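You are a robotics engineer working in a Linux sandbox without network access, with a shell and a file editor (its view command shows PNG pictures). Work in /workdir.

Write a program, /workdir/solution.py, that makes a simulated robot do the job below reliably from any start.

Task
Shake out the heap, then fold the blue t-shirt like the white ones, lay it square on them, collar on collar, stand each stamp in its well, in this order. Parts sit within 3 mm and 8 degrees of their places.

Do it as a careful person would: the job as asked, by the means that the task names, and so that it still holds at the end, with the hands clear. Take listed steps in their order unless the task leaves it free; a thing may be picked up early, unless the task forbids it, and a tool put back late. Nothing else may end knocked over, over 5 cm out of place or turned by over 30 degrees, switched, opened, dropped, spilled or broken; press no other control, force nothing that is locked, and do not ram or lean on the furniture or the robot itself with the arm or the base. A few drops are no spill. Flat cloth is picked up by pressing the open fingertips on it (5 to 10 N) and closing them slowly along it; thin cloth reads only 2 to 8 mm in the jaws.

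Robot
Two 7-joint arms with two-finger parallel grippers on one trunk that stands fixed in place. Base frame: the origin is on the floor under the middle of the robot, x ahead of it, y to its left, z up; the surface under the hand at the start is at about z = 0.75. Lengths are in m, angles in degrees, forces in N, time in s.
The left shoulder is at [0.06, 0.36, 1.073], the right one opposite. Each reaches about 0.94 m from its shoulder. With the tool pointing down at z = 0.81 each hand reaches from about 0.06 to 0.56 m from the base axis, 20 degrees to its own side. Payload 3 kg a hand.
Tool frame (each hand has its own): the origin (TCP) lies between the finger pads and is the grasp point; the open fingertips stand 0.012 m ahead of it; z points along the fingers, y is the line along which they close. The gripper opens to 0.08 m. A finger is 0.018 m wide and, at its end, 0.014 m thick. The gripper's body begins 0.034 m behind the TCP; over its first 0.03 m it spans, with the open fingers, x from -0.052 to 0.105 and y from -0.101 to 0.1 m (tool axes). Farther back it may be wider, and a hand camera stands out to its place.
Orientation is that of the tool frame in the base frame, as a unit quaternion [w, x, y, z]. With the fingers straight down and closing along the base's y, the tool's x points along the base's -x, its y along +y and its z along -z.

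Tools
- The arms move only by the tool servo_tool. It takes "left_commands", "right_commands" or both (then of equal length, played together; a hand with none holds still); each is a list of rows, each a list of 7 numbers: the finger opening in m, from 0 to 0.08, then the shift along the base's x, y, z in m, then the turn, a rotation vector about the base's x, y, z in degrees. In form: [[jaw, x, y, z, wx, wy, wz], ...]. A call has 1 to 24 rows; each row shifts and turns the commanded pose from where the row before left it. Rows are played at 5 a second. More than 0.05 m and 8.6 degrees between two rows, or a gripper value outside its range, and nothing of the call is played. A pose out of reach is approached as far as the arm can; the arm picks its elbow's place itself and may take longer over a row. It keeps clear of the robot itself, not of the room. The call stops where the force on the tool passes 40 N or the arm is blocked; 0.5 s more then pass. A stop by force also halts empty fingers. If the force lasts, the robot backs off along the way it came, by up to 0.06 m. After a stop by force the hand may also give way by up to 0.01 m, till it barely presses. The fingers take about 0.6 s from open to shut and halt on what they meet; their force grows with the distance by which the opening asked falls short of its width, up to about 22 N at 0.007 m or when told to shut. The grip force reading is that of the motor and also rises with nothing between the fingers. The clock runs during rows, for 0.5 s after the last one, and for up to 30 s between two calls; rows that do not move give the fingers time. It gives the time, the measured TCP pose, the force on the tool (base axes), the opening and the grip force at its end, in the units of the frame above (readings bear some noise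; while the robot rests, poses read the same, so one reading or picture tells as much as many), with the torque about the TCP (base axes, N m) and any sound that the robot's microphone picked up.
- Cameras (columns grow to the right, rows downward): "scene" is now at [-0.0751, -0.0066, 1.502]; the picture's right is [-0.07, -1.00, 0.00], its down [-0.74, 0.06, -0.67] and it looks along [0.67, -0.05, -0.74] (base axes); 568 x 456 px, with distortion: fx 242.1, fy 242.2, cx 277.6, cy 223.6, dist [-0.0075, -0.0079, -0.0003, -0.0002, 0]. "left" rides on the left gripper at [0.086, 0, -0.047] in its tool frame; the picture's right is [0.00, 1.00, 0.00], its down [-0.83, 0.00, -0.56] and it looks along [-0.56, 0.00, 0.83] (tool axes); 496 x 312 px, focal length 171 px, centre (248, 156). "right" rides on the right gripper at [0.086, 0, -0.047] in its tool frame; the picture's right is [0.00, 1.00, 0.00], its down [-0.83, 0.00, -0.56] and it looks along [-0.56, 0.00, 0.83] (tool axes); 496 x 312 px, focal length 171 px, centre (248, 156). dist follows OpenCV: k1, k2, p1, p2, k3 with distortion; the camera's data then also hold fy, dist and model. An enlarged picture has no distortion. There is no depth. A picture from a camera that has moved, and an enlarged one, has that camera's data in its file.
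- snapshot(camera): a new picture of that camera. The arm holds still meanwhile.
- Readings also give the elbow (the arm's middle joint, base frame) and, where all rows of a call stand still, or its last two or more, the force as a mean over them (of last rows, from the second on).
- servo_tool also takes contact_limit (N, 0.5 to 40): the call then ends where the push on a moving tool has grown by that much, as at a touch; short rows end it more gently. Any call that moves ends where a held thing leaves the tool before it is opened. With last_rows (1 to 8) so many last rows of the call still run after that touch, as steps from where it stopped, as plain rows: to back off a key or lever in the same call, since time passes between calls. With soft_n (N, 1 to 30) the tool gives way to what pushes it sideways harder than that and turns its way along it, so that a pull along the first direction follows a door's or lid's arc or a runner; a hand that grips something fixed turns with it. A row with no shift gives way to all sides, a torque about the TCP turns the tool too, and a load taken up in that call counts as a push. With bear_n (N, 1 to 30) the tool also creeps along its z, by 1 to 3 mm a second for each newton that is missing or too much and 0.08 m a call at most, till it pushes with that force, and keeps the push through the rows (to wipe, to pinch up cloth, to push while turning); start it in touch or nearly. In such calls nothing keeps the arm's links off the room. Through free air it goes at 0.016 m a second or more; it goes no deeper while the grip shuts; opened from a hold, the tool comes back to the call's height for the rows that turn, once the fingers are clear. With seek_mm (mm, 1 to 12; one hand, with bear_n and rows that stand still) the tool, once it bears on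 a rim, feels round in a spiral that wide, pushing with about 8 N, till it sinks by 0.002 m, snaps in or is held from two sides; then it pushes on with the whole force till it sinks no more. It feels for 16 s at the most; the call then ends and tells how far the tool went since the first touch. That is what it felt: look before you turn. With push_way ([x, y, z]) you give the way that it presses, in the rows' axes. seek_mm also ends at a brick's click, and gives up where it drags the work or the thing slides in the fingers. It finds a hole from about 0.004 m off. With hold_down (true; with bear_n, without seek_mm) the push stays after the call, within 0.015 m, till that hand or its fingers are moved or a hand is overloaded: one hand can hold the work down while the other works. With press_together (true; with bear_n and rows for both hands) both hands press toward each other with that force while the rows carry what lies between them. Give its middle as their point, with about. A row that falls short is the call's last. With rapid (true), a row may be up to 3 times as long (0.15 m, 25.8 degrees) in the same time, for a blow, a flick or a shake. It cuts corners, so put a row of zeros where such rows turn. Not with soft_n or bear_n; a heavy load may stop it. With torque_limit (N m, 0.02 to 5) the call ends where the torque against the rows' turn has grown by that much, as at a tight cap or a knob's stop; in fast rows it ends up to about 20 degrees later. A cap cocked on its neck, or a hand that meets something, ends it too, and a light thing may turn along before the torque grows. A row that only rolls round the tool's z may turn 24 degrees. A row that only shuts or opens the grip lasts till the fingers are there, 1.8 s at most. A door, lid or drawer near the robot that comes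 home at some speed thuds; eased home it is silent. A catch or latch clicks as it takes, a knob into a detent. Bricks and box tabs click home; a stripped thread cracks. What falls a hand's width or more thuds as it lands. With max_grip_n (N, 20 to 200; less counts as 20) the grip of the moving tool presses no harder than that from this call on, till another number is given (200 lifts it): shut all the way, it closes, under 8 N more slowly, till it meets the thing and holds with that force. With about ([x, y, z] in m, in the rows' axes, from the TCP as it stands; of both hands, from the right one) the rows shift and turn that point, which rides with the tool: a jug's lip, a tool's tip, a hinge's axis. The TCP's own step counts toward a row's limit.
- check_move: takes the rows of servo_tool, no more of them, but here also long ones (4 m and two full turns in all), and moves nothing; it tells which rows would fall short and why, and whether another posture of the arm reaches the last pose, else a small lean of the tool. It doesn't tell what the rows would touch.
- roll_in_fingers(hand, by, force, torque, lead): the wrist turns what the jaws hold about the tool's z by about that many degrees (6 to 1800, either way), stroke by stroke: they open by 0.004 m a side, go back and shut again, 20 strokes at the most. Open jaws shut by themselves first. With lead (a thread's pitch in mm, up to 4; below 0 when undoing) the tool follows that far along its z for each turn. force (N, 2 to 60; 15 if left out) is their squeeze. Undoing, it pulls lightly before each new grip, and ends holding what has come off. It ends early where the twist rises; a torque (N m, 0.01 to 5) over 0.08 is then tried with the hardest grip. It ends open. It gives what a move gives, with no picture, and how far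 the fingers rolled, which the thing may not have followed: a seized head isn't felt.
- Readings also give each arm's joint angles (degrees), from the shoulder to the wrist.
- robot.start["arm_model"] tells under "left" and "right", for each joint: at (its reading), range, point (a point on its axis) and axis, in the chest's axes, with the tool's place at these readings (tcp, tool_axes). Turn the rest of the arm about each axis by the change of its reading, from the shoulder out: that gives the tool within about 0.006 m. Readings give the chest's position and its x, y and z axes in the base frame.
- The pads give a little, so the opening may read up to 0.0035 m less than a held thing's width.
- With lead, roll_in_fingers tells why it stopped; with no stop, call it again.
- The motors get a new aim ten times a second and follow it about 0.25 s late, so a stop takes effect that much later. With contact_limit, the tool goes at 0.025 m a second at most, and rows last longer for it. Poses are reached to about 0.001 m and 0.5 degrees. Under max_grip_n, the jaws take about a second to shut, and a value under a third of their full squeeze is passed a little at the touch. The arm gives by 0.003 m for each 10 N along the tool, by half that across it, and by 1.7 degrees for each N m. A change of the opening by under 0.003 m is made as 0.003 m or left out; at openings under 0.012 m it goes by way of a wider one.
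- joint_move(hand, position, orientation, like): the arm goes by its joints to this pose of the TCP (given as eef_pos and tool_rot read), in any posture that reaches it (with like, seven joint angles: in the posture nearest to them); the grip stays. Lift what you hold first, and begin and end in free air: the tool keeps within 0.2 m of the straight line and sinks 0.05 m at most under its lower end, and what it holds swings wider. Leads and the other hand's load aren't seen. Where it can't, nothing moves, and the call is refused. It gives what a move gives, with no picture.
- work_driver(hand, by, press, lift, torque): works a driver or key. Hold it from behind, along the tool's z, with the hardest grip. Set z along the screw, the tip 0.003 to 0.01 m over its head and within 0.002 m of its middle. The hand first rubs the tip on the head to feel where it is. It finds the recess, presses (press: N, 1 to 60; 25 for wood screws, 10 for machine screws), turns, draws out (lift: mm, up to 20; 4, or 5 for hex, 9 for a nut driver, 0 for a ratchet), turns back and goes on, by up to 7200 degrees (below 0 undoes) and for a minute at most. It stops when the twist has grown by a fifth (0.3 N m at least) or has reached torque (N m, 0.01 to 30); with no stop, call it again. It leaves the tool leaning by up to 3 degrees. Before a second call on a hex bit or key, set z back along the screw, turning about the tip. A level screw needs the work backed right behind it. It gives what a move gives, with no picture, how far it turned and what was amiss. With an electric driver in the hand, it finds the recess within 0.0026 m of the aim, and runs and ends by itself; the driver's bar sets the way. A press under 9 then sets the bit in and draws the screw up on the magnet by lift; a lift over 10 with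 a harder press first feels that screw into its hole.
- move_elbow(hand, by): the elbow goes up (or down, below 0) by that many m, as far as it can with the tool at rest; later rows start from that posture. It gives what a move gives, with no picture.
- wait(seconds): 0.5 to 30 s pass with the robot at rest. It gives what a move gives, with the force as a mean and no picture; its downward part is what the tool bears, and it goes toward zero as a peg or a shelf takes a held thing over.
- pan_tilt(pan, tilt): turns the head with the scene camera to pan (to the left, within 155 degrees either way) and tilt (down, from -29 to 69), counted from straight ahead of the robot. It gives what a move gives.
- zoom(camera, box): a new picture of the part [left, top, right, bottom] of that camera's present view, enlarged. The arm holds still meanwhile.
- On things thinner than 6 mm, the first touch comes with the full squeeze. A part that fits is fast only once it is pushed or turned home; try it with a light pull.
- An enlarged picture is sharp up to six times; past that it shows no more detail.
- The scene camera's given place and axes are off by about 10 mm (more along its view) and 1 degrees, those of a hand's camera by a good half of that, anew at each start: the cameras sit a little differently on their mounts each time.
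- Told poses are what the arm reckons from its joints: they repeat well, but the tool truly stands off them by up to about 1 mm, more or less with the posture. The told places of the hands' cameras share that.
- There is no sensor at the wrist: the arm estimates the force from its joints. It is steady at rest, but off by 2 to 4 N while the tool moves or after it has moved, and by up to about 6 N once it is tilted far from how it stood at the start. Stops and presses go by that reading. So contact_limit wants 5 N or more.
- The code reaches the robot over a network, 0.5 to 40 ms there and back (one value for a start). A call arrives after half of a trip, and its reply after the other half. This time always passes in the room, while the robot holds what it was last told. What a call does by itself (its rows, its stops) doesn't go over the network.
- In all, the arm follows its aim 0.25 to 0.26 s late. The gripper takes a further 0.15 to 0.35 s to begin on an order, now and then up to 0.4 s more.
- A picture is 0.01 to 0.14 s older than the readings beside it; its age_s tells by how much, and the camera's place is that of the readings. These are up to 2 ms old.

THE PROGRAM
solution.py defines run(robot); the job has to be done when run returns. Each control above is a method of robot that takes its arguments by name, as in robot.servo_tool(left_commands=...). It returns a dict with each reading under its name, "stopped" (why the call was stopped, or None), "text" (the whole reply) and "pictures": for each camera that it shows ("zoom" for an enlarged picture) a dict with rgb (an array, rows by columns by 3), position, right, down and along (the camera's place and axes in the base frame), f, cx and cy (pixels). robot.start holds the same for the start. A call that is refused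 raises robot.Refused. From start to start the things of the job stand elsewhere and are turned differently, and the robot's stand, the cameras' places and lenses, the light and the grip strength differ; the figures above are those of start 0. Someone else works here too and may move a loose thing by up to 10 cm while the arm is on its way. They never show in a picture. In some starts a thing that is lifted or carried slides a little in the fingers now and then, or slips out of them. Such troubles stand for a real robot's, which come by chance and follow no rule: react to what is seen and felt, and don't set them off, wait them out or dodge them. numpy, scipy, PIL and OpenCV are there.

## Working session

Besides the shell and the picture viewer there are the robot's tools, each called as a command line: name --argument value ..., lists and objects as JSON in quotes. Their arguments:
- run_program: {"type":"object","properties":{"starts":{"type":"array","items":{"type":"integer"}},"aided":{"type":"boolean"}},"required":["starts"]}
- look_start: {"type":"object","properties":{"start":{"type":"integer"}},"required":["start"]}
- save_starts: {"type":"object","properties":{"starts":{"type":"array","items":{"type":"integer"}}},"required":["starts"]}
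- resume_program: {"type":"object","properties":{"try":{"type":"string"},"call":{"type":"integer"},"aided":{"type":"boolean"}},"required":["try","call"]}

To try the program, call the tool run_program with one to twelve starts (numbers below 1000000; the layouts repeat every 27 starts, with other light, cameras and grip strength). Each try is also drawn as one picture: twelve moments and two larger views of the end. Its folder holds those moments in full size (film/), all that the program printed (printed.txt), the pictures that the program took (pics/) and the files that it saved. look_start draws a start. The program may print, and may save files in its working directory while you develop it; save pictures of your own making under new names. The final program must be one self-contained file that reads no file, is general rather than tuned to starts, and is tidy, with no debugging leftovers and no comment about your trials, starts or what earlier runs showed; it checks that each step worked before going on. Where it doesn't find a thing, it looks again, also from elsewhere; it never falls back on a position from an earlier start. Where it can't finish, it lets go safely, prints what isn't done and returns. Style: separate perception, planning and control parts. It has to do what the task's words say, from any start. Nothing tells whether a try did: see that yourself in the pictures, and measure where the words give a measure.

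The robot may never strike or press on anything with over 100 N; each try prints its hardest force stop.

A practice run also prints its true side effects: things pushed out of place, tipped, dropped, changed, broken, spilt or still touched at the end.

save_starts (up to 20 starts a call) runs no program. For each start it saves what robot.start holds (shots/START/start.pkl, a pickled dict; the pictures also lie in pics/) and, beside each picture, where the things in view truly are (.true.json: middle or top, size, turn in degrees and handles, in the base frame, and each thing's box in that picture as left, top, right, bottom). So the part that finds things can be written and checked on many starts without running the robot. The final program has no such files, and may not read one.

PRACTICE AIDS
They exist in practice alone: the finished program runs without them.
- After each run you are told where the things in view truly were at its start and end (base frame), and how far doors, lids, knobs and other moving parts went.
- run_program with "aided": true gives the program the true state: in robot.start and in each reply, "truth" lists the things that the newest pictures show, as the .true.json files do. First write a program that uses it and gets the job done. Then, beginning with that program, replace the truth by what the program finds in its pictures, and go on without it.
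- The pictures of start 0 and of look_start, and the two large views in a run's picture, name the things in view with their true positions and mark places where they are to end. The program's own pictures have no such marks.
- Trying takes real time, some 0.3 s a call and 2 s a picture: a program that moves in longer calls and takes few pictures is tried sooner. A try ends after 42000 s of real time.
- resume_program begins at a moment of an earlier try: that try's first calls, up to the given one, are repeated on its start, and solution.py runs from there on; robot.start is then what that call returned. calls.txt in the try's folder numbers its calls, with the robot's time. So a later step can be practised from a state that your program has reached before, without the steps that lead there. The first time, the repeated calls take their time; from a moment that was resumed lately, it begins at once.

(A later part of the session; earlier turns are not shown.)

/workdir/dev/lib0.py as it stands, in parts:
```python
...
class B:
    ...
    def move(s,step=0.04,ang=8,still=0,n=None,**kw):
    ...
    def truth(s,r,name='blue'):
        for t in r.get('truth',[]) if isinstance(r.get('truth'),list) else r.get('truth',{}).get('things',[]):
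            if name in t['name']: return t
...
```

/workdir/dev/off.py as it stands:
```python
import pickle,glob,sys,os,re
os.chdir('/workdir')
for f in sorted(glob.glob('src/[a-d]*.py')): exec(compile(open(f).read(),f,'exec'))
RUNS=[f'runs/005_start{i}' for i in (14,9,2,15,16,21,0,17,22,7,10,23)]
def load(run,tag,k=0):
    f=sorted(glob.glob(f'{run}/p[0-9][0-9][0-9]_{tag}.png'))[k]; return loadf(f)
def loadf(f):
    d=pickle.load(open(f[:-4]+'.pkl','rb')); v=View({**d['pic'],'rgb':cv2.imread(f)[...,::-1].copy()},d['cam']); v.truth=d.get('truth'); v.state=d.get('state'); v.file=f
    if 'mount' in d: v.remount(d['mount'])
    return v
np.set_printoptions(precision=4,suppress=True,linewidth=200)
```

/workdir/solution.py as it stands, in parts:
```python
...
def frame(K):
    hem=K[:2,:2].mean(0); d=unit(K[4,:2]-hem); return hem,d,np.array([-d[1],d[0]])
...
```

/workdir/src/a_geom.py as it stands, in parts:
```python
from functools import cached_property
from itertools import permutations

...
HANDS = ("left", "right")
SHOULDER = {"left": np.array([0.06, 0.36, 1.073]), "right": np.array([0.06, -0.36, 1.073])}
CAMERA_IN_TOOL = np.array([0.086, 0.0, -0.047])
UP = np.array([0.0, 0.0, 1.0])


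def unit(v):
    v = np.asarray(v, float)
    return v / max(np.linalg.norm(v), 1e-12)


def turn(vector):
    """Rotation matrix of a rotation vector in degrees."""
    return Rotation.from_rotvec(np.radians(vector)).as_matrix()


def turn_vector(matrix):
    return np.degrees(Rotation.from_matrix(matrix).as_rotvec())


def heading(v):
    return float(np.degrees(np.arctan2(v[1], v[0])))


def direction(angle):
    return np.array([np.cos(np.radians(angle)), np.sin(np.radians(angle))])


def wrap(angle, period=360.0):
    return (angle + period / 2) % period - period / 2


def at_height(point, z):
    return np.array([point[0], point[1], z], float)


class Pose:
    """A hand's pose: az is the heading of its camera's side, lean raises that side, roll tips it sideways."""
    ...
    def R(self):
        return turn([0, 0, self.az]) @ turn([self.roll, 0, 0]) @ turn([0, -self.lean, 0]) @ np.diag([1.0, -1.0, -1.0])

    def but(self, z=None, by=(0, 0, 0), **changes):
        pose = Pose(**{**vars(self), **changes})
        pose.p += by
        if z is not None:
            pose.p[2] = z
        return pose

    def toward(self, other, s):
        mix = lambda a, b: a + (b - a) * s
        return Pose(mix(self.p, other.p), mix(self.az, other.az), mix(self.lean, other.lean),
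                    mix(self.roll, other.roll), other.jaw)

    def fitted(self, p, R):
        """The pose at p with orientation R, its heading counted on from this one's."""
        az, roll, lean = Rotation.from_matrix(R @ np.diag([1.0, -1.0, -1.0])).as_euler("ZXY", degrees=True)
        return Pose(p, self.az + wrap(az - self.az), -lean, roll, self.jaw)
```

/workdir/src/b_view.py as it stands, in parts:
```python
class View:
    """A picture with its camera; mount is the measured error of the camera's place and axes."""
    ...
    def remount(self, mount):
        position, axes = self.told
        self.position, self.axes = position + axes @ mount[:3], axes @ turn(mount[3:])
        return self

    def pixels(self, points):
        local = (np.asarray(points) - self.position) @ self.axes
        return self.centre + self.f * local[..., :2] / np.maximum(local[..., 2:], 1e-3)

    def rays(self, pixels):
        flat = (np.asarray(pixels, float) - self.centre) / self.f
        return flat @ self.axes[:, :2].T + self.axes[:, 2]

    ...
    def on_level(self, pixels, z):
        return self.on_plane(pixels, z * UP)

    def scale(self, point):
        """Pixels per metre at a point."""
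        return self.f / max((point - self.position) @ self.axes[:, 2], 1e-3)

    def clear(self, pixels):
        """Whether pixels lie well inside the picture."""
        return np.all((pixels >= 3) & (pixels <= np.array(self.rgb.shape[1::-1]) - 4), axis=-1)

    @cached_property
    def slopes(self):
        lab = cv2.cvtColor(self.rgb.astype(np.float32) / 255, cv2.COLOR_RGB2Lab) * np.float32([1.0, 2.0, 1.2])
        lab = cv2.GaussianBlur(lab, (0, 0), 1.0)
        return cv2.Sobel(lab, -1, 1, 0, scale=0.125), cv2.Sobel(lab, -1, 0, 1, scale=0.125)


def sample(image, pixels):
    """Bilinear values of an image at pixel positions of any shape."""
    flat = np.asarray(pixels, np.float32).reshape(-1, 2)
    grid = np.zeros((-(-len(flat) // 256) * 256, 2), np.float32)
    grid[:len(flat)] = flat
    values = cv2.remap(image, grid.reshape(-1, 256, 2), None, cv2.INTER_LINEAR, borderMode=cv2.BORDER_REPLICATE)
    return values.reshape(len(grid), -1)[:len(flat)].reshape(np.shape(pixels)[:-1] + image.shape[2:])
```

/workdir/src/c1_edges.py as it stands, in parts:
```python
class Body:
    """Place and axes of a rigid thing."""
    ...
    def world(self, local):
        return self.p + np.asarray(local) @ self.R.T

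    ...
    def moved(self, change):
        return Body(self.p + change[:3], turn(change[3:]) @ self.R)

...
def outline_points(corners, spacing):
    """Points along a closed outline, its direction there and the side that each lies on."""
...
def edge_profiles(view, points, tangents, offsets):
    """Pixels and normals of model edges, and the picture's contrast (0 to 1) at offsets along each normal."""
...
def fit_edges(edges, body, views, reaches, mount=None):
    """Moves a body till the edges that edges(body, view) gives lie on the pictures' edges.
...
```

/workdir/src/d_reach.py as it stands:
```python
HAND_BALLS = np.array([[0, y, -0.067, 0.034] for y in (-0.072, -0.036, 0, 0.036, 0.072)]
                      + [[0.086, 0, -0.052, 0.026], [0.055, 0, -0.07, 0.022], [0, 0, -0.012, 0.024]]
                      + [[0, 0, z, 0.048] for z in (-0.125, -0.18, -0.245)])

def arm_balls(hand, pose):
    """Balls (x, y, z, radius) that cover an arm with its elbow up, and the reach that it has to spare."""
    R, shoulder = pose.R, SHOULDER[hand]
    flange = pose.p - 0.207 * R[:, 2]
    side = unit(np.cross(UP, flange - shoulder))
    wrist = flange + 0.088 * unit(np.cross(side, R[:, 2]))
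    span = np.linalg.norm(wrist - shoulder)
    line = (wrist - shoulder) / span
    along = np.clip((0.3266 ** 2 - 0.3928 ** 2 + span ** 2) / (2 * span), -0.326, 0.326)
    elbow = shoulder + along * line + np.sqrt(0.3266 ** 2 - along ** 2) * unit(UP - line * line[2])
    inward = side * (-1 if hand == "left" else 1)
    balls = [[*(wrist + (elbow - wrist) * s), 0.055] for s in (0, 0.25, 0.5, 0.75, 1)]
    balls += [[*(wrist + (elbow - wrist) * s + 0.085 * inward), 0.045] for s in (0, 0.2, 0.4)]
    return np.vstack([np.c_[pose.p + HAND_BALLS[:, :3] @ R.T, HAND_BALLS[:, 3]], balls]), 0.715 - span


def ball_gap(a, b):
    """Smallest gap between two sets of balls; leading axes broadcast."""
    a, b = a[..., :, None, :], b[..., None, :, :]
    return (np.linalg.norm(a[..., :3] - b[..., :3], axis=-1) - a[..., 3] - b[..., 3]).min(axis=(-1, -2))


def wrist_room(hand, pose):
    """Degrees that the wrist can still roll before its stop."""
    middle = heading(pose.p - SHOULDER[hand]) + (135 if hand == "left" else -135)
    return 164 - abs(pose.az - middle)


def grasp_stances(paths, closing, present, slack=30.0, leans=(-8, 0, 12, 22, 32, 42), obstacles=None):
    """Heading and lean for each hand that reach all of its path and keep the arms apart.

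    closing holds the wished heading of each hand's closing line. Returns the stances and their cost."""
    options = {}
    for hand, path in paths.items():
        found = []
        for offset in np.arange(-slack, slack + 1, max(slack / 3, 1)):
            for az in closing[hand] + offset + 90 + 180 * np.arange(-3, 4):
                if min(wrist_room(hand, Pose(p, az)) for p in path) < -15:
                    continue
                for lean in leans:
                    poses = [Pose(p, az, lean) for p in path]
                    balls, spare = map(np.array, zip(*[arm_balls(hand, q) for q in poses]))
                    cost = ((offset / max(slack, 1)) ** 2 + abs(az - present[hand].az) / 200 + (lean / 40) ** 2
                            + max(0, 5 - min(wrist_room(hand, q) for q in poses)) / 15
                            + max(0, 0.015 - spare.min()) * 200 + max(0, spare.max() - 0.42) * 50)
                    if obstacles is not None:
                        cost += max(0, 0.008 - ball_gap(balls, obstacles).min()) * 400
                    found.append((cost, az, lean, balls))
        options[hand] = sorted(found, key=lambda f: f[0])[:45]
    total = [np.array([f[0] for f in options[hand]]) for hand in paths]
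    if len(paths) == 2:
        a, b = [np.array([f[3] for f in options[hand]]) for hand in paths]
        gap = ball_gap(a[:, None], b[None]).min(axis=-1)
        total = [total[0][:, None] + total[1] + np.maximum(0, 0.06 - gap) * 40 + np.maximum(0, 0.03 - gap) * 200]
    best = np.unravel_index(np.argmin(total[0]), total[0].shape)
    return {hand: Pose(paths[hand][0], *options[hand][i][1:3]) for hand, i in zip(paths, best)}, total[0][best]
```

View /workdir/v/a.png

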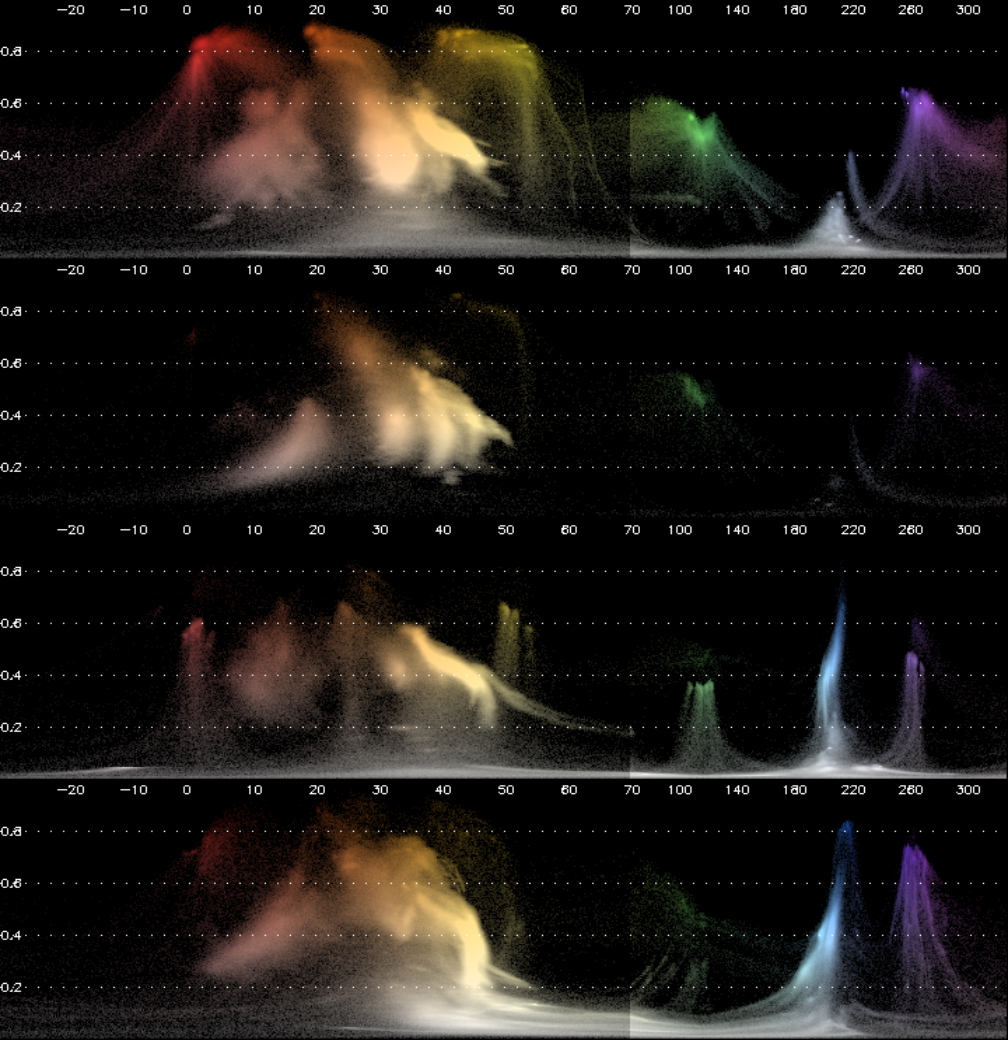

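```bash
cd /workdir && cat >> src/b_view.py <<'E'


HUES = {"red": (-18, 13), "orange": (15, 34), "yellow": (37, 62), "green": (72, 160), "purple": (243, 320)}


def hue_within(view, low, high):
    return (view.hsv[..., 0] - low) % 360 < high - low


def knob_mask(view, colour):
    saturation, value = view.hsv[..., 1], view.hsv[..., 2]
    vivid = saturation > 0.28 if colour in ("green", "purple") else saturation + 0.45 * value > 0.98
    return hue_within(view, *HUES[colour]) & vivid & (value > 0.12)


def blue_mask(view):
    return hue_within(view, 175, 238) & (view.hsv[..., 1] + 0.25 * view.hsv[..., 2] > 0.38) & (view.hsv[..., 2] > 0.08)


def blobs(view, mask, z, least, most):
    """Middles and outlines, on the level z, of the mask's patches with an area between least and most."""
    found = []
    for contour in cv2.findContours(mask.astype(np.uint8), cv2.RETR_LIST, cv2.CHAIN_APPROX_NONE)[0]:
        if len(contour) < 8 or cv2.contourArea(contour, True) > 0 or view.rays(contour[:, 0])[:, 2].max() > -0.1:
            continue
        outline = view.on_level(contour[:, 0], z)[:, :2]
        moments = cv2.moments(outline.astype(np.float32))
        if least < moments["m00"] < most:
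            found.append((np.array([moments["m10"], moments["m01"]]) / moments["m00"], outline))
    return found


def flat_fit(model, seen):
    """Heading and shift that carry the model's points best onto the seen ones."""
    a, b = (np.asarray(points) @ [1, 1j] for points in (model, seen))
    angle = np.angle(np.vdot(a - a.mean(), b - b.mean()))
    shift = b.mean() - a.mean() * np.exp(1j * angle)
    return np.degrees(angle), np.array([shift.real, shift.imag])
E
python - <<'E'
s=open('/workdir/src/b_view.py').read()
s=s.replace('''    @cached_property
    def slopes''','''    @cached_property
    def hsv(self):
        return cv2.cvtColor(cv2.GaussianBlur(self.rgb.astype(np.float32) / 255, (0, 0), 0.8), cv2.COLOR_RGB2HSV)

    @cached_property
    def slopes''')
open('/workdir/src/b_view.py','w').write(s)
s=open('/workdir/src/a_geom.py').read()
s=s.replace('UP = np.array([0.0, 0.0, 1.0])\n','UP = np.array([0.0, 0.0, 1.0])\nTABLE = 0.75\n')
open('/workdir/src/a_geom.py','w').write(s)
E
cat > src/c2_stamps.py <<'E'
def ring(count, along, across=None, phase=0.0):
    return direction(phase + np.arange(count) * 360 / count).T * [along, across or along]


def blunt_triangle(side, tip):
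    half = (2 * side - tip) * np.tan(np.pi / 6)
    return np.array([direction(a) * tip + direction(a + 90) * s * half for a in (0, 120, 240) for s in (-1, 1)])


def stamp_outline(colour, z, grow=0.0):
    flat = {"red": lambda: ring(24, 0.0180 + grow),
            "green": lambda: ring(4, (0.0155 + grow) * 2 ** 0.5, phase=45),
            "orange": lambda: blunt_triangle(0.0127 + grow, 0.0229 + grow),
            "purple": lambda: ring(6, (0.0170 + grow) / np.cos(np.pi / 6), phase=30),
            "yellow": lambda: ring(28, 0.0130 + grow, 0.0220 + grow)}[colour]()
    return np.c_[flat, np.full(len(flat), z)]


WELLS = {"red": (0.0252, 0.056), "green": (0.0252, 0.0), "orange": (0.0207, -0.056),
         "purple": (-0.0257, 0.029), "yellow": (-0.0257, -0.029)}
SYMMETRY = {"red": 15, "green": 90, "orange": 120, "purple": 60, "yellow": 180}
SOLE, WOOD_TOP, STEM_RADIUS, BALL_RADIUS = 0.003, 0.017, 0.0065, 0.011
BALL = np.array([0.0, 0.0, 0.040])
KNOB_BALLS = np.array([[*BALL, BALL_RADIUS]] + [[0, 0, z, STEM_RADIUS] for z in (0.019, 0.024, 0.029)])
STAMP_BALLS = np.array([[0, 0, 0.009, 0.023], [0, 0, 0.036, 0.016]])
HOLDER_TOP, WELL_PLAY = TABLE + 0.027, 0.0003


def hidden_by(balls, points, camera):
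    """Whether any ball lies between each point and the camera."""
    ways = camera - points
    ways /= np.linalg.norm(ways, axis=1, keepdims=True)
    offsets = balls[None, :, :3] - points[:, None]
    along = np.maximum(np.sum(offsets * ways[:, None], axis=-1), 0)
    return (np.linalg.norm(offsets - along[..., None] * ways[:, None], axis=-1) < balls[:, 3]).any(axis=1)


def stamp_balls(stamps):
    return np.vstack([np.zeros((1, 4))] + [np.c_[s.world(STAMP_BALLS[:, :3]), STAMP_BALLS[:, 3]] for s in stamps])


def knob_rim(camera):
    """Outline of the ball and of the stem as seen from a camera, with their directions, in a stamp's axes."""
    sight = unit(camera - BALL)
    across = unit(np.cross(UP, sight) + [1e-9, 0, 0])
    axes = np.array([across, np.cross(sight, across)])
    stem = np.array([s * STEM_RADIUS * across + z * UP for s in (-1, 1) for z in WOOD_TOP + np.arange(1, 5) * 0.003])
    return BALL + BALL_RADIUS * ring(24, 1.0) @ axes, ring(24, 1.0, phase=90) @ axes, stem


def stamp_edges(colour, body, view):
    """The visible edges of a stamp: points and directions in its own axes."""
    camera = body.local(view.position)
    corners = stamp_outline(colour, 0.0)
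    normals = np.cross(np.roll(corners, -1, axis=0) - corners, UP)
    facing = np.sum((camera - corners) * normals, axis=1) > 0
    rim, along, side = outline_points(corners, 0.003)
    parts = [(rim[seen] + z * UP, along[seen]) for z, seen in
             ((WOOD_TOP, facing[side] | (camera[2] > WOOD_TOP)), (SOLE, facing[side] | (camera[2] < SOLE)))]
    posts = corners[facing != np.roll(facing, 1)]
    parts += [(posts + z * UP, np.tile(UP, (len(posts), 1))) for z in np.linspace(SOLE, WOOD_TOP, 6)[1:-1]]
    wood, wood_ways = map(np.vstack, zip(*parts))
    seen = ~hidden_by(KNOB_BALLS + [0, 0, 0, 0.0008], wood, camera)

    ball, ball_ways, stem = knob_rim(camera)
    knob, knob_ways = np.vstack([ball, stem]), np.vstack([ball_ways, np.tile(UP, (len(stem), 1))])
    free = ~hidden_by(KNOB_BALLS - [0, 0, 0, 0.0003], knob, camera)
    if camera[2] < WOOD_TOP:
        block = cv2.convexHull(view.pixels(body.world(np.vstack([corners, corners + WOOD_TOP * UP]))).astype(np.float32))
        free &= [cv2.pointPolygonTest(block, tuple(pixel), False) < 0 for pixel in view.pixels(body.world(knob))]
    return np.vstack([wood[seen], knob[free]]), np.vstack([wood_ways[seen], knob_ways[free]])


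def colour_agreement(colour, body, view, mask):
    """How well the coloured parts of a stamp in this pose cover the mask, in square metres."""
    def paint(local, value):
        hull = cv2.convexHull(np.round(view.pixels(body.world(local))).clip(-4000, 4000).astype(np.int32))
        cv2.fillConvexPoly(canvas, hull, value)

    canvas = np.zeros(mask.shape, np.uint8)
    camera = body.local(view.position)
    paint(knob_rim(camera)[0], 1)
    paint(np.vstack([np.c_[ring(8, STEM_RADIUS), np.full(8, z)] for z in (WOOD_TOP, BALL[2])]), 1)
    if camera[2] < WOOD_TOP:
        paint(np.vstack([stamp_outline(colour, SOLE), stamp_outline(colour, WOOD_TOP)]), 0)
    if camera[2] < 0:
        paint(stamp_outline(colour, 0.0, -0.001), 1)
    return (2 * np.count_nonzero(canvas & mask) - np.count_nonzero(canvas)) / view.scale(body.p) ** 2


def edge_agreement(colour, body, views):
    scores = []
    for view in views:
        local, ways = stamp_edges(colour, body, view)
        offsets = np.linspace(-1, 1, 5) * 0.0012 * view.scale(body.p)
        scores.append(edge_profiles(view, body.world(local), ways @ body.R.T, offsets)[2].max(axis=1).mean())
    return np.mean(scores)


def find_knobs(colour, views, near, radius):
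    """Likely places of a stamp's ball within a radius, best first, each with a score of up to 1."""
    masks = [ndimage.binary_fill_holes(knob_mask(view, colour)).astype(np.uint8) for view in views]
    spots = []
    for view, mask in zip(views, masks):
        depth = cv2.distanceTransform(mask, cv2.DIST_L2, 5) / view.scale(near)
        peaks = np.argwhere((depth > 0.004) & (depth < 0.02) & (depth == ndimage.maximum_filter(depth, 7)))
        spots += [view.on_level(peaks[:60, ::-1], z) for z in TABLE + np.arange(0.008, 0.075, 0.0015)]
    spots = np.vstack(spots)
    spots = spots[np.linalg.norm(spots[:, :2] - near[:2], axis=1) < radius]
    if not len(spots):
        return []
    scores = np.zeros(len(spots))
    for view, mask in zip(views, masks):
        sight = spots - view.position
        across = np.cross(sight, view.axes[:, 0])
        axes = np.stack([across, np.cross(sight, across)], axis=1)
        axes /= np.linalg.norm(axes, axis=-1, keepdims=True)
        around = lambda image, r: sample(image.astype(np.float32), view.pixels(spots[:, None] + ring(16, r) @ axes)).mean(axis=1)
        score = (around(mask, 0.005) + around(mask, 0.009)) / 2 - around(mask, 0.0135) - around(blue_mask(view), 0.02)
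        scores += np.where(view.clear(view.pixels(spots)), score, 0.2) / len(views)
    found = []
    while scores.max() > 0.3 and len(found) < 3:
        best = spots[scores.argmax()]
        found.append((best, scores.max()))
        scores[np.linalg.norm(spots - best, axis=1) < 0.02] = 0
    return found


def fit_stamp(colour, views, ball):
    """The pose of the stamp whose ball is near the given place, and the share of its edges that match."""
    masks = [knob_mask(view, colour).astype(np.uint8) for view in views]
    tilts = ((85, 24), (105, 24)) if ball[2] < TABLE + 0.025 else ((0, 1), (12, 6), (24, 12), (42, 12), (70, 14), (105, 18))
    axes = [turn(tilt * at_height(way, 0)) for tilt, count in tilts for way in ring(count, 1.0)]
    poses = [Body(ball - R @ BALL, R) for R in axes]
    scores = [sum(colour_agreement(colour, body, view, mask) for view, mask in zip(views, masks)) for body in poses]
    results = []
    for index in {0, *np.argsort(scores)[-3:]}:
        turned = [Body(poses[index].p, poses[index].R @ turn(a * UP)) for a in np.arange(0, SYMMETRY[colour], 7.5)]
        start = max(turned, key=lambda body: edge_agreement(colour, body, views))
        results.append(refit_stamp(colour, views, start, (0.004, 0.003, 0.002, 0.0012)))
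    return max(results, key=lambda result: result[1])


def refit_stamp(colour, views, body, reaches=(0.003, 0.002, 0.001)):
    return fit_edges(lambda b, view: stamp_edges(colour, b, view), body, views, reaches)[:2]


def spot_holder(view, seated=()):
    """The holder's rough pose from the pattern of its dark wells and of the knobs that stand in it."""
    value = view.hsv[..., 2]
    dark = value < 0.55 * ndimage.maximum_filter(value, int(0.06 * view.f / (view.position[2] - TABLE)) | 1)
    marks = [middle for middle, outline in blobs(view, dark, HOLDER_TOP, 0.0005, 0.0015)
             if np.ptp(outline, axis=0).max() < 0.056]
    for colour in seated:
        marks += [middle for middle, _ in blobs(view, knob_mask(view, colour), TABLE + 0.048, 0.0002, 0.001)]
    wells, marks = np.array(list(WELLS.values())), np.array(marks)
    best, least = None, 0.0048 if not seated else 0.006
    for first, second in permutations(marks, 2):
        for pair in (wells[[0, 2]], wells[[0, 4]], wells[[3, 2]]):
            if abs(np.linalg.norm(first - second) / np.linalg.norm(pair[0] - pair[1]) - 1) < 0.12:
                angle, shift = flat_fit(pair, [first, second])
                holder = Body(at_height(shift, HOLDER_TOP), turn(angle * UP))
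                gaps = np.linalg.norm(holder.world(np.c_[wells, np.zeros(5)])[:, None, :2] - marks, axis=-1).min(axis=1)
                if np.minimum(gaps, 0.012).mean() < least:
                    best, least = holder, np.minimum(gaps, 0.012).mean()
    return best


def holder_edges(body, view, stamps=()):
    """Rims of the wells and of the holder's top that the given stamps leave in sight."""
    outlines = [stamp_outline(colour, 0.0, WELL_PLAY) + at_height(place, 0) for colour, place in WELLS.items()]
    outlines.append(np.c_[ring(4, 0.054 * 2 ** 0.5, 0.086 * 2 ** 0.5, 45), np.zeros(4)])
    local, ways = (np.vstack(part) for part in zip(*[outline_points(outline, 0.004)[:2] for outline in outlines]))
    seen = ~hidden_by(stamp_balls(stamps), body.world(local), view.position) & view.clear(view.pixels(body.world(local)))
    return local[seen], ways[seen]


def fit_holder(views, body, stamps=(), reaches=(0.005, 0.003, 0.002, 0.001)):
    return fit_edges(lambda b, view: holder_edges(b, view, stamps), body, views, reaches)[:2]


def calibrate(sightings):
    """The camera's mount and the holder's pose that agree with all (view, holder as it appears there) pairs."""
    marks = np.c_[list(WELLS.values()), np.zeros(5)]
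    seen = [(view, view.pixels(holder.world(marks))) for view, holder in sightings]
    first = sightings[0][1]
    spread = np.array([0.006] * 3 + [0.6] * 3)

    def misses(x):
        points = first.moved(x[:6]).world(marks)
        return np.concatenate([(view.remount(x[6:]).pixels(points) - pixels).ravel() for view, pixels in seen]
                              + [0.3 * x[6:] / spread])

    x = least_squares(misses, np.zeros(12), x_scale=np.tile(spread, 2)).x
    return x[6:], first.moved(x[:6]), np.sqrt(np.mean(misses(x) ** 2))
E
cat >> dev/off.py <<'E'
NAME={'red':'round stamp','green':'square stamp','orange':'triangular stamp','purple':'hexagonal stamp','yellow':'oval stamp'}
def draw(v,P,crop=None,size=200):
    im=v.rgb[...,::-1].copy(); px=v.pixels(P)
    if crop is not None:
        c=v.pixels(crop[0]); h=crop[1]*v.scale(crop[0])/2; k=size/2/h; Mx=np.array([[k,0,size/2-k*c[0]],[0,k,size/2-k*c[1]]]); im=cv2.warpAffine(im,Mx,(size,size),flags=cv2.INTER_CUBIC); px=px*k+Mx[:,2]
    for p in px: cv2.circle(im,tuple(np.round(p*8).astype(int).clip(-30000,30000).tolist()),6,(255,255,0),-1,cv2.LINE_AA,3)
    return im
def sheet(ims,cols,out='v/a.png'):
    ims=list(ims)+[ims[0]*0]*(-len(ims)%cols); cv2.imwrite(out,np.vstack([np.hstack(ims[i:i+cols]) for i in range(0,len(ims),cols)]))
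E
cat > /tmp/t.py <<'E'
exec(open('dev/off.py').read())
import time
ims=[]
for r in RUNS[:12:2]:
    V=[load(r,f'L{i}_holder') for i in range(3)]; S=[(v,fit_holder([v],spot_holder(v))[0]) for v in V]; m,H,e=calibrate(S); print(r,m,H.p,round(e,2))
    for c,n in NAME.items():
        V=[load(r,f'L{i}_{n[:3]}').remount(m) for i in range(3)]; T=V[0].truth[n]; t=time.time()
        K=find_knobs(c,V,np.array(T['centre']),0.06)
        if not K: print('  none',c); continue
        b,s=fit_stamp(c,V,K[0][0]); print('  ',c,[round(float(k[1]),2) for k in K],round(s,2),((b.world([0,0,.0255])-T['centre'])*1000).round(1),round(b.tilt),T['tilt'],round(wrap(heading(b.R[:,0])-T['yaw'],SYMMETRY[c])),round(time.time()-t,1))
        ims+=[draw(v,b.world(stamp_edges(c,b,v)[0]),(b.world([0,0,.025]),0.07)) for v in V[1:2]]
sheet(ims,10)
E
python /tmp/t.py
```

```text
runs/005_start14 [ 0.0038  0.0003 -0.0044  0.2072 -0.615  -0.1622] [0.7447 0.1265 0.7801] 0.09
   red [0.65, 0.56, 0.53] 0.89 [-0.1 -1.2  3.3] 1 0 2 0.5
   green [0.96, 0.61, 0.55] 0.84 [-1.4 -0.4  3.2] 2 0 0 0.5
   orange [0.75, 0.63, 0.54] 0.45 [-6.9 26.1  1.2] 24 96 8 0.8
   purple [0.92, 0.49, 0.47] 0.92 [-1.8 -1.2  2.9] 1 0 -30 0.4
   yellow [0.52, 0.49, 0.44] 0.3 [18.5  5.1  4.5] 39 101 -20 0.8
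runs/005_start2 [ 0.0002  0.0032  0.006  -0.5866  0.1677 -0.136 ] [0.6953 0.1271 0.7771] 0.14
   red [0.71, 0.58, 0.43] 0.92 [ 0.8 -0.4  0.4] 1 0 -4 0.4
   green [0.93, 0.6, 0.49] 0.91 [-0.9 -0.1  0.6] 1 0 1 0.5
   orange [0.67, 0.55, 0.44] 0.73 [-4.3  1.1 -1.7] 1 0 -30 0.7
   purple [0.91, 0.5, 0.44] 0.93 [ 0.7 -0.1  0.3] 1 0 -30 0.5
   yellow [0.81, 0.53, 0.46] 0.91 [-0.9 -1.1  0.3] 1 0 -88 0.7
runs/005_start16 [ 0.0024 -0.0076  0.0083 -0.3806 -0.0881  0.0112] [0.6593 0.3906 0.7705] 0.17
   red [0.7, 0.49, 0.44] 0.91 [ 0.6  0.2 -4.2] 1 0 -7 0.4
   green [0.96, 0.5, 0.36] 0.92 [ 0.2 -0.  -4.5] 1 0 0 0.5
   orange [0.66, 0.55, 0.34] 0.32 [-11.    0.1  -9.2] 84 0 -6 0.7
   purple [0.89, 0.49, 0.42] 0.9 [ 0.2 -0.1 -4.3] 1 0 -29 0.5
   yellow [0.66, 0.46, 0.4] 0.64 [ 0.3  1.7 -3.7] 92 96 -4 0.9
runs/005_start0 [ 0.0055  0.0006 -0.0085 -0.2971  0.3001  0.0081] [0.6435 0.1246 0.7804] 0.13
   red [0.66, 0.49, 0.44] 0.52 [ -2.   -0.6 -10. ] 3 0 -2 0.6
   green [1.0, 0.5, 0.45] 0.82 [-2.1 -1.3  3.5] 1 0 0 0.5
   orange [0.63, 0.49, 0.44] 0.73 [-6.4  0.7  0.6] 1 0 -30 0.6
   purple [0.74, 0.63, 0.54] 0.73 [-2.3 -0.8  4.4] 102 104 -28 0.6
   yellow [0.84, 0.51, 0.45] 0.87 [-2.3 -0.4  3.3] 1 0 90 0.6
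runs/005_start22 [-0.0008 -0.0025  0.012  -0.9332  0.1013  0.0927] [0.6452 0.1772 0.776 ] 0.14
   red [0.82, 0.59, 0.33] 0.92 [-0.5  1.4 -1.2] 1 0 -1 0.4
   green [0.98, 0.55, 0.46] 0.87 [-0.6  1.3 -1.1] 0 0 0 0.5
   orange [0.67, 0.55, 0.42] 0.7 [-0.7  7.3 -0.1] 21 21 -31 0.6
   purple [0.94, 0.47, 0.46] 0.93 [-0.4  1.3 -0.7] 1 0 30 0.4
   yellow [0.93, 0.57, 0.48] 0.94 [-0.1  1.3  0.1] 1 0 -89 0.6
runs/005_start10 [-0.0005  0.0018 -0.004   0.3842  0.3059  0.1339] [0.6974 0.2262 0.7803] 0.08
   red [0.49, 0.34] 0.3 [ 0.7  6.9 -0.3] 83 106 -5 0.5
   green [0.87, 0.55, 0.53] 0.83 [ 2.6 -0.8  1.3] 23 22 0 0.6
   orange [0.64, 0.55, 0.47] 0.73 [-2.2  1.3  0. ] 1 0 -30 0.7
   purple [0.92, 0.57, 0.48] 0.89 [ 2.  -0.2  2.9] 1 0 -29 0.4
   yellow [0.8, 0.57, 0.43] 0.92 [ 1.7 -0.2  3.2] 0 0 90 0.6
```

View /workdir/v/a.png

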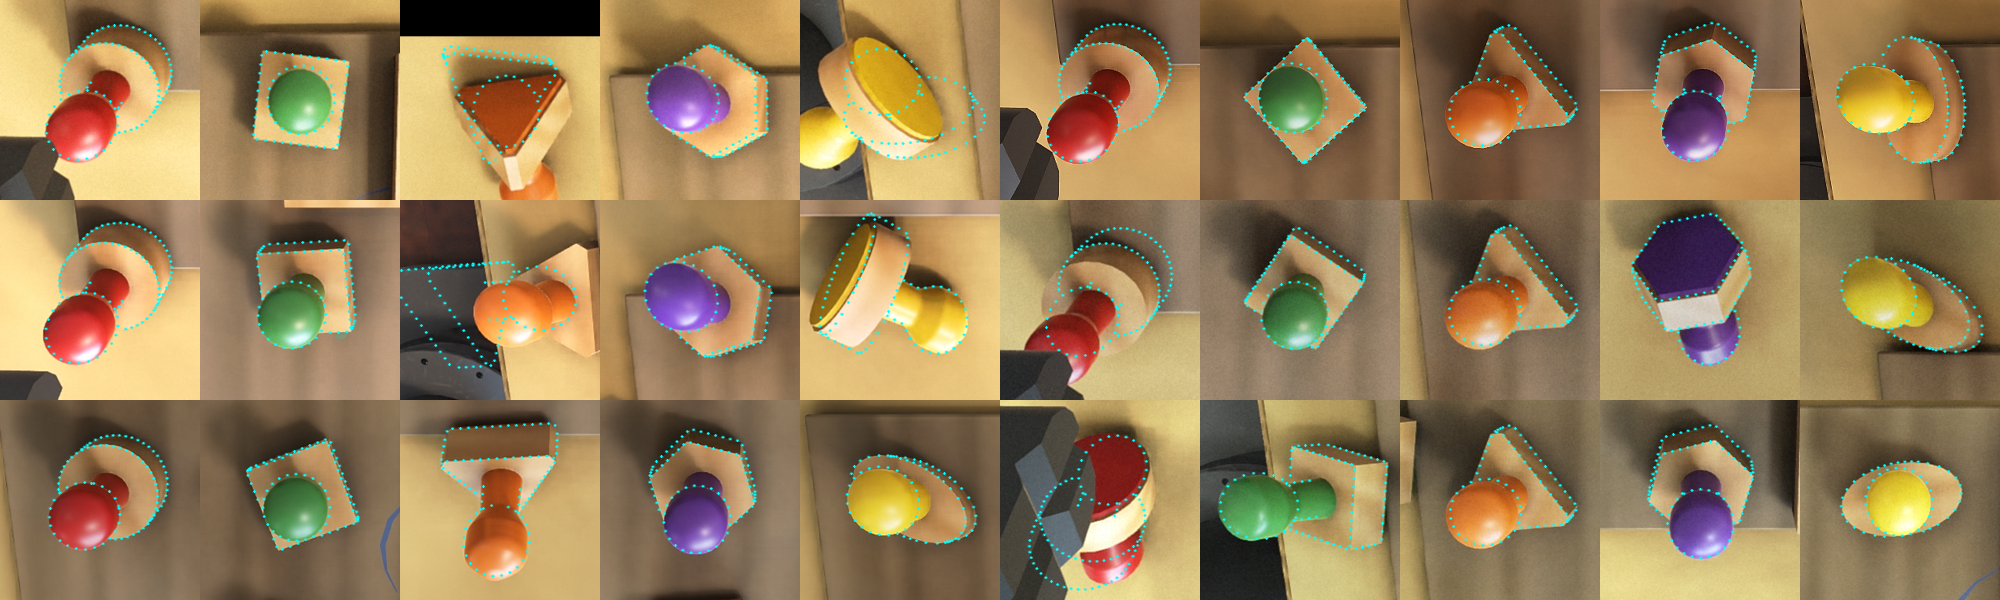

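```bash
cd /workdir && cat > /tmp/t.py <<'E'
exec(open('dev/off.py').read())
def marks(v,z=0.792):
    out={}
    white=(v.hsv[...,1]<0.16)&(v.hsv[...,2]>0.45); inside=ndimage.binary_fill_holes(ndimage.binary_opening(white))
    for c in HUES:
        m=hue_within(v,*HUES[c])&(v.hsv[...,1]>0.22)&inside
        b=blobs(v,m,z,0.0003,0.002)
        if b: out[c]=b
    return out
A=[]
for r in RUNS:
    L=[]
    for i in (0,2):
        v=load(r,f'R{i}_pile'); m=marks(v); P=v.truth['folded white t-shirt']
        if any(len(m.get(c,[]))!=1 for c in HUES): print(r,i,{c:len(b) for c,b in m.items()}); continue
        L.append([(m[c][0][0]-P['centre'][:2])@turn((P['yaw']+90)*UP)[:2,:2] for c in WELLS])
    if len(L)==2: A.append(np.mean(L,0)); print(r[-7:],(A[-1]*1000).round().ravel(),P['size'])
print(np.mean(A,0))
for i in range(27):
    T=__import__('json').load(open(f'shots/{i}/pics/000_scene.true.json'))['things']; d={t['name']:t for t in T}
    b=d['stamp board']['centre']; print(i,round(b[0]-.576,2),round(b[1]-.126,2),[(t['name'][:3],t['tilt'],round(t['centre'][0]-b[0],2),round(t['centre'][1]-b[1],2)) for t in T if t.get('tilt',0)>10])
E
python /tmp/t.py
```

```text
start14 [-12.  49. -10.   4. -13. -44. -56.  26. -54. -24.] [0.189, 0.229, 0.021]
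_start9 [-10.  48.  -9.   4. -14. -41. -53.  27. -53. -22.] [0.189, 0.229, 0.021]
_start2 [-12.  48. -11.   3. -15. -44. -56.  26. -55. -25.] [0.189, 0.229, 0.021]
start15 [-10.  47. -10.   2. -14. -43. -54.  26. -53. -24.] [0.189, 0.229, 0.021]
start16 [-12.  50. -11.   7. -14. -39. -54.  29. -53. -20.] [0.189, 0.229, 0.021]
start21 [-11.  49. -11.   3. -15. -43. -55.  27. -55. -23.] [0.189, 0.229, 0.021]
_start0 [-12.  48. -11.   3. -14. -44. -57.  26. -55. -25.] [0.189, 0.229, 0.021]
start17 [-11.  47. -11.   4. -15. -41. -54.  26. -53. -22.] [0.189, 0.229, 0.021]
start22 [-12.  48. -11.   4. -14. -42. -56.  25. -54. -24.] [0.189, 0.229, 0.021]
_start7 [-13.  50. -12.   4. -17. -46. -59.  28. -58. -24.] [0.189, 0.229, 0.021]
start10 [-11.  46. -10.   3. -14. -41. -53.  25. -52. -22.] [0.189, 0.229, 0.021]
start23 [-11.  49. -10.   4. -14. -44. -56.  26. -54. -24.] [0.189, 0.229, 0.021]
[[-0.0115  0.0481]
 [-0.0104  0.0037]
 [-0.0144 -0.0427]
 [-0.0553  0.0264]
 [-0.0541 -0.0232]]
0 0.0 0.0 [('hex', 104, -0.03, -0.15)]
1 -0.05 -0.05 [('rou', 18, -0.04, -0.11), ('ova', 21, -0.06, 0.11)]
2 0.05 0.0 []
3 0.0 -0.05 [('rou', 17, -0.13, -0.12), ('ova', 24, -0.14, 0.11)]
4 0.0 0.15 [('rou', 106, -0.16, -0.15)]
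5 0.05 0.1 [('rou', 106, -0.03, -0.16), ('ova', 17, -0.17, 0.08)]
6 0.05 0.05 [('rou', 19, -0.15, -0.11), ('ova', 96, -0.04, 0.15)]
7 0.0 0.0 [('hex', 104, -0.07, -0.15), ('ova', 96, -0.1, 0.16)]
8 0.05 0.0 [('hex', 16, -0.03, 0.12)]
9 0.05 -0.05 [('rou', 106, -0.07, -0.15)]
10 0.05 0.1 [('rou', 106, -0.15, -0.15), ('squ', 22, -0.18, 0.01)]
11 0.05 0.0 [('ova', 96, -0.09, 0.16)]
12 0.0 0.0 [('ova', 96, -0.11, -0.15)]
13 0.0 0.05 []
14 0.1 0.0 [('tri', 96, -0.02, -0.15), ('ova', 101, -0.2, -0.01)]
15 -0.05 0.1 []
16 0.1 0.15 [('ova', 96, -0.01, -0.13)]
17 -0.05 0.0 [('squ', 102, 0.0, -0.15), ('hex', 104, -0.13, 0.16), ('ova', 96, -0.11, -0.13)]
18 0.0 0.0 [('ova', 96, -0.03, 0.15)]
19 0.0 0.0 [('hex', 22, -0.17, -0.1)]
20 0.1 0.1 []
21 -0.1 0.0 [('rou', 17, -0.14, -0.12), ('hex', 20, -0.06, -0.11)]
22 0.0 0.05 [('tri', 21, -0.05, -0.11)]
23 0.0 0.05 [('rou', 18, -0.13, -0.11), ('ova', 96, -0.12, 0.15)]
24 0.0 -0.05 [('rou', 19, -0.17, -0.1), ('squ', 102, -0.17, 0.15), ('tri', 20, -0.17, -0.02), ('ova', 96, -0.12, -0.14)]
25 -0.1 -0.05 [('ova', 96, -0.12, 0.15)]
26 0.0 0.05 [('hex', 104, -0.06, -0.15), ('ova', 20, -0.12, 0.11)]
```

```bash
cd /workdir && cat > src/c3_table.py <<'E'
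PRINT = {"red": (-0.0115, 0.0481), "green": (-0.0104, 0.0037), "orange": (-0.0144, -0.0427),
         "purple": (-0.0553, 0.0264), "yellow": (-0.0541, -0.0232)}
PILE_TOP, PILE_LENGTH, PILE_WIDTH = TABLE + 0.042, 0.229, 0.189


def table_mask(view):
    return hue_within(view, 31, 58) & (np.abs(view.hsv[..., 1] + 0.45 * view.hsv[..., 2] - 0.8) < 0.16)


def spot_pile(view):
    """The top of the white pile, its x toward the collar, and the pixels of the five marks printed on it."""
    white = (view.hsv[..., 1] < 0.16) & (view.hsv[..., 2] > 0.45)
    inside = ndimage.binary_fill_holes(ndimage.binary_opening(white)) & (view.hsv[..., 1] > 0.22)
    marks = [[middle for middle, _ in blobs(view, hue_within(view, *HUES[colour]) & inside, PILE_TOP, 0.0003, 0.002)]
             for colour in PRINT]
    for seen in product(*marks):
        angle, shift = flat_fit(list(PRINT.values()), seen)
        pile = Body(at_height(shift, PILE_TOP), turn(angle * UP))
        if np.abs(pile.world(on_floor(PRINT))[:, :2] - seen).max() < 0.012:
            return pile, view.pixels(np.c_[seen, np.full(5, PILE_TOP)])
    return None


def pile_outline(pile):
    corners = np.c_[ring(4, PILE_LENGTH / 2 ** 0.5, PILE_WIDTH / 2 ** 0.5, 45), np.zeros(4)]
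    return pile.world(np.vstack([corners, outline_points(corners, 0.03)[0]]))


def find_table_edge(view, ys):
    """How far ahead the table begins."""
    xs = np.arange(0.15, 0.65, 0.002)
    pixels = view.pixels(np.stack(np.broadcast_arrays(xs[:, None], ys[None], TABLE), axis=-1))
    covered = (table_mask(view) & (view.hsv[..., 2] > 0.3)).astype(np.float32)
    on = ndimage.binary_opening((sample(covered, pixels) * view.clear(pixels)).mean(axis=1) > 0.25, np.ones(8))
    first = np.argmax(on)
    return xs[first] if on.any() and first > 4 and view.clear(pixels[first - 4]).any() else None


def find_board_side(view, holder):
    """The y at which the dark board ends on the side of the shirts."""
    xs, ys = holder.p[0] + np.arange(-0.18, 0.0, 0.004), holder.p[1] + np.arange(-0.35, 0.1, 0.002)
    pixels = view.pixels(np.stack(np.broadcast_arrays(xs[None], ys[:, None], TABLE + 0.005), axis=-1))
    yellowness = view.rgb[..., :2].mean(axis=-1, dtype=np.float32) - view.rgb[..., 2]
    profile = np.median(sample(np.maximum(yellowness, 25), pixels), axis=1)
    return ys[2 + np.argmax(profile[:-4] / profile[4:] * view.clear(pixels[2:-2]).all(axis=1))]


def is_bare(views, point, radius):
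    """Whether some view shows nothing but table around a point."""
    spots = at_height(point, TABLE) + np.vstack([np.c_[ring(16, radius * s), np.zeros(16)] for s in (0.3, 0.65, 1)])
    return any(view.clear(view.pixels(spots)).all()
               and sample(table_mask(view).astype(np.float32), view.pixels(spots)).mean() > 0.95 for view in views)
E
cat > src/d2_stamp_plan.py <<'E'
def holder_balls(holder):
    spots = [[x, y, -0.015] for x in np.linspace(-0.04, 0.04, 5) for y in np.linspace(-0.072, 0.072, 8)]
    return np.c_[holder.world(spots), np.full(len(spots), 0.017)]


def tool_body(pose):
    return Body(pose.p, pose.R)


def relative(frame, body):
    return Body(frame.local(body.p), frame.R.T @ body.R)


def combined(frame, body):
    return Body(frame.world(body.p), frame.R @ body.R)


def pose_for(goal, held, like):
    """The hand's pose that brings a held thing to its goal."""
    R = goal.R @ held.R.T
    return like.fitted(goal.p - R @ held.p, R)


def well_poses(colour, holder, height=0.0):
    """The stamp's poses over its well, one for each turn at which it fits."""
    return [combined(holder, Body(at_height(WELLS[colour], height), turn(angle * UP)))
            for angle in range(0, 360, SYMMETRY[colour])]


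def is_seated(colour, stamp, holder):
    local = relative(holder, stamp)
    return (np.linalg.norm(local.p[:2] - WELLS[colour]) < 0.0025 and local.p[2] < 0.003 - WELL_DEPTH and local.tilt < 6)


def knob_grasps(stamp):
    """Poses of the hand around a stamp's ball."""
    ball, axis = stamp.world(BALL - 0.001 * UP), stamp.R[:, 2]
    if stamp.tilt > 55:
        return [Pose(ball + 0.004 * UP, heading(-axis) + az, lean, jaw=KNOB_JAW)
                for az, lean in ((0, 45), (0, 37), (0, 30), (180, -16))]
    tip = turn(stamp.tilt * unit(np.cross(UP, axis)))
    return [Pose(ball, az, jaw=KNOB_JAW).fitted(ball, tip @ Pose(ball, az, lean).R)
            for az in range(0, 360, 15) for lean in (0, -15, 18)]


def stamp_moves(hand, colour, stamp, goals, obstacles, present):
    """Pairs of poses that take a stamp up and put it down at one of the goals, best first."""
    def windings(pose):
        turned = [pose.but(az=pose.az + 360 * k) for k in (-2, -1, 0, 1)]
        return [(pose_cost(hand, q, obstacles), q) for q in turned if wrist_room(hand, q) > -30]

    moves = []
    for grasp in knob_grasps(stamp):
        held = relative(tool_body(grasp), stamp)
        puts = []
        for goal in goals:
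            upright = pose_for(goal, held, grasp)
            put = upright.but(lean=np.clip(upright.lean, -36, 60))
            sole = combined(tool_body(put), held).world(stamp_outline(colour, 0.0))
            put.p[2] -= goal.local(sole)[:, 2].min()
            puts += [(cost + (abs(put.lean - upright.lean) / 15) ** 2, q) for cost, q in windings(put)]
        for cost, first in windings(grasp):
            options = [(cost + more + abs(put.az - first.az) / 300 + abs(first.az - present.az) / 400, first, put)
                       for more, put in puts]
            moves += sorted(options, key=lambda move: move[0])[:8 if stamp.tilt > 55 else 1]
    return [move[1:] for move in sorted(moves, key=lambda move: move[0]) if move[0] < 25]
E
python - <<'E'
s=open('/workdir/src/d_reach.py').read()
s=s.replace('''def grasp_stances(''','''def pose_cost(hand, pose, obstacles=None):
    """How awkward a pose is: near the end of the reach or of the wrist's roll, tilted, or close to obstacles."""
    balls, spare = arm_balls(hand, pose)
    cost = ((pose.lean / 40) ** 2 + (pose.roll / 20) ** 2 + max(0, 10 - wrist_room(hand, pose)) / 12
            + max(0, 0.015 - spare) * 200 + max(0, spare - 0.44) * 30)
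    if obstacles is not None:
        fingers = np.array([[0, s * (pose.jaw / 2 + 0.008), z, 0.012] for s in (-1, 1) for z in (0.002, -0.015)])
        fingers[:, :3] = pose.p + fingers[:, :3] @ pose.R.T
        cost += max(0, 0.006 - ball_gap(np.vstack([balls, fingers]), obstacles)) * 500
    return cost


def viewing_poses(hand, point, height, side, present, obstacles=None):
    """Poses, best first, from which the hand's camera sees a point clear of the fingers, side degrees off its middle."""
    options = []
    for az, lean in product(np.round(present.az / 15) * 15 + np.arange(-360, 361, 15), (12, 0, 24, 36)):
        R = Pose(point, az, lean).R
        sight = R @ CAMERA_AXES @ [np.tan(np.radians(side)), -0.3, 1.0]
        pose = Pose(point + sight * height / sight[2] - R @ CAMERA_IN_TOOL, az, lean)
        if wrist_room(hand, pose) > -5:
            options.append((pose_cost(hand, pose, obstacles) + abs(lean - 12) / 30 + abs(az - present.az) / 150, pose))
    return [pose for _, pose in sorted(options, key=lambda option: option[0])]


def grasp_stances(''')
open('/workdir/src/d_reach.py','w').write(s)
import os; os.rename('/workdir/src/d_reach.py','/workdir/src/d1_reach.py')
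s=open('/workdir/src/a_geom.py').read()
s=s.replace('import permutations','import permutations, product')
s=s.replace('UP = np','CAMERA_AXES = np.array([[0.0, 1.0, 0.0], [-0.829, 0.0, -0.559], [-0.559, 0.0, 0.829]]).T\nUP = np')
open('/workdir/src/a_geom.py','w').write(s)
s=open('/workdir/src/c2_stamps.py').read()
s=s.replace('HOLDER_TOP, WELL_PLAY = TABLE + 0.027, 0.0003\n','''HOLDER_TOP, WELL_DEPTH, WELL_PLAY = TABLE + 0.027, 0.010, 0.0003
KNOB_JAW = 0.036


def on_floor(places):
    """The places of a table of marks as points with z = 0."""
    return np.c_[list(places.values()), np.zeros(len(places))]
''')
i=s.index('def calibrate')
s=s[:i]+'''def calibrate(marks, body, sightings):
    """The camera's mount and the body's pose that agree with all (view, pixels of the body's marks) pairs."""
    spread = np.array([0.006] * 3 + [0.6] * 3)

    def misses(x):
        points = body.moved(x[:6]).world(marks)
        return np.concatenate([(view.remount(x[6:]).pixels(points) - pixels).ravel() for view, pixels in sightings]
                              + [0.3 * x[6:] / spread])

    x = least_squares(misses, np.zeros(12), x_scale=np.tile(spread, 2)).x
    return x[6:], body.moved(x[:6]), np.sqrt(np.mean(misses(x) ** 2))
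'''
s=s.replace('def stamp_edges(colour, body, view):','def stamp_edges(colour, body, view, holder):')
s=s.replace('''    seen = ~hidden_by(KNOB_BALLS + [0, 0, 0, 0.0008], wood, camera)
''','''    sunk = np.all(np.abs(holder.local(body.world(wood)) + 0.01 * UP) < [0.054, 0.086, 0.011], axis=1)
    seen = ~hidden_by(KNOB_BALLS + [0, 0, 0, 0.0008], wood, camera) & ~sunk
''')
s=s.replace('def edge_agreement(colour, body, views):','def edge_agreement(colour, body, views, holder):').replace('stamp_edges(colour, body, view)\n','stamp_edges(colour, body, view, holder)\n')
s=s.replace('def fit_stamp(colour, views, ball):','def fit_stamp(colour, views, ball, holder):').replace('edge_agreement(colour, body, views))','edge_agreement(colour, body, views, holder))').replace('refit_stamp(colour, views, start, (','refit_stamp(colour, views, start, holder, (')
s=s.replace('def refit_stamp(colour, views, body, reaches','def refit_stamp(colour, views, body, holder, reaches').replace('stamp_edges(colour, b, view)','stamp_edges(colour, b, view, holder)')
s=s.replace('holder.world(np.c_[wells, np.zeros(5)])','holder.world(on_floor(WELLS))')
open('/workdir/src/c2_stamps.py','w').write(s)
E
cat > src/e1_arms.py <<'E'
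class Trouble(Exception):
    """A step did not go as planned."""


class Arms:
    """Moves the hands along legs. A leg is a dict with the hands' goal poses and, if wanted,
    step (m a row), spin (degrees a row) and rows (the least number of rows)."""

    def __init__(self, robot):
        self.robot, self.state = robot, dict(robot.start)
        self.pose = {}
        for hand in HANDS:
            tool = self.tool(hand)
            middle = heading(tool.p - SHOULDER[hand]) + (135 if hand == "left" else -135)
            self.pose[hand] = Pose(tool.p, middle, jaw=min(0.08, self.width(hand))).fitted(tool.p, tool.R)

    def tool(self, hand):
        w, x, y, z = self.state[hand + "_tool_rot"]
        return Body(self.state[hand + "_eef_pos"], Rotation.from_quat([x, y, z, w]).as_matrix())

    def width(self, hand):
        return self.state[hand + "_width"]

    def force(self, hand):
        return np.array(self.state[hand + "_wrist_force"])

    def call(self, name, **arguments):
        try:
            reply = getattr(self.robot, name)(**arguments)
        except self.robot.Refused as refusal:
            raise Trouble(f"the robot refused {name}: {refusal}") from refusal
        self.state.update({key: value for key, value in reply.items() if key != "pictures"})
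        return reply

    def commands(self, path):
        rows, before = {hand + "_commands": [] for hand in path[0]}, dict(self.pose)
        for poses in path:
            for hand, pose in poses.items():
                step = (pose.jaw, *(pose.p - before[hand].p), *turn_vector(pose.R @ before[hand].R.T))
                rows[hand + "_commands"].append([float(value) for value in step])
            before.update(poses)
        return rows

    def can(self, *legs):
        """Whether the robot expects to follow these legs in full."""
        path = sample_legs(self.pose, [{**leg, "step": 0.5, "spin": 60, "rows": 1} for leg in legs])
        try:
            text = self.call("check_move", **self.commands(path[:24]))["text"]
        except Trouble:
            return False
        if "would fall short" in text: LOG("   check:", text[:200])  #D
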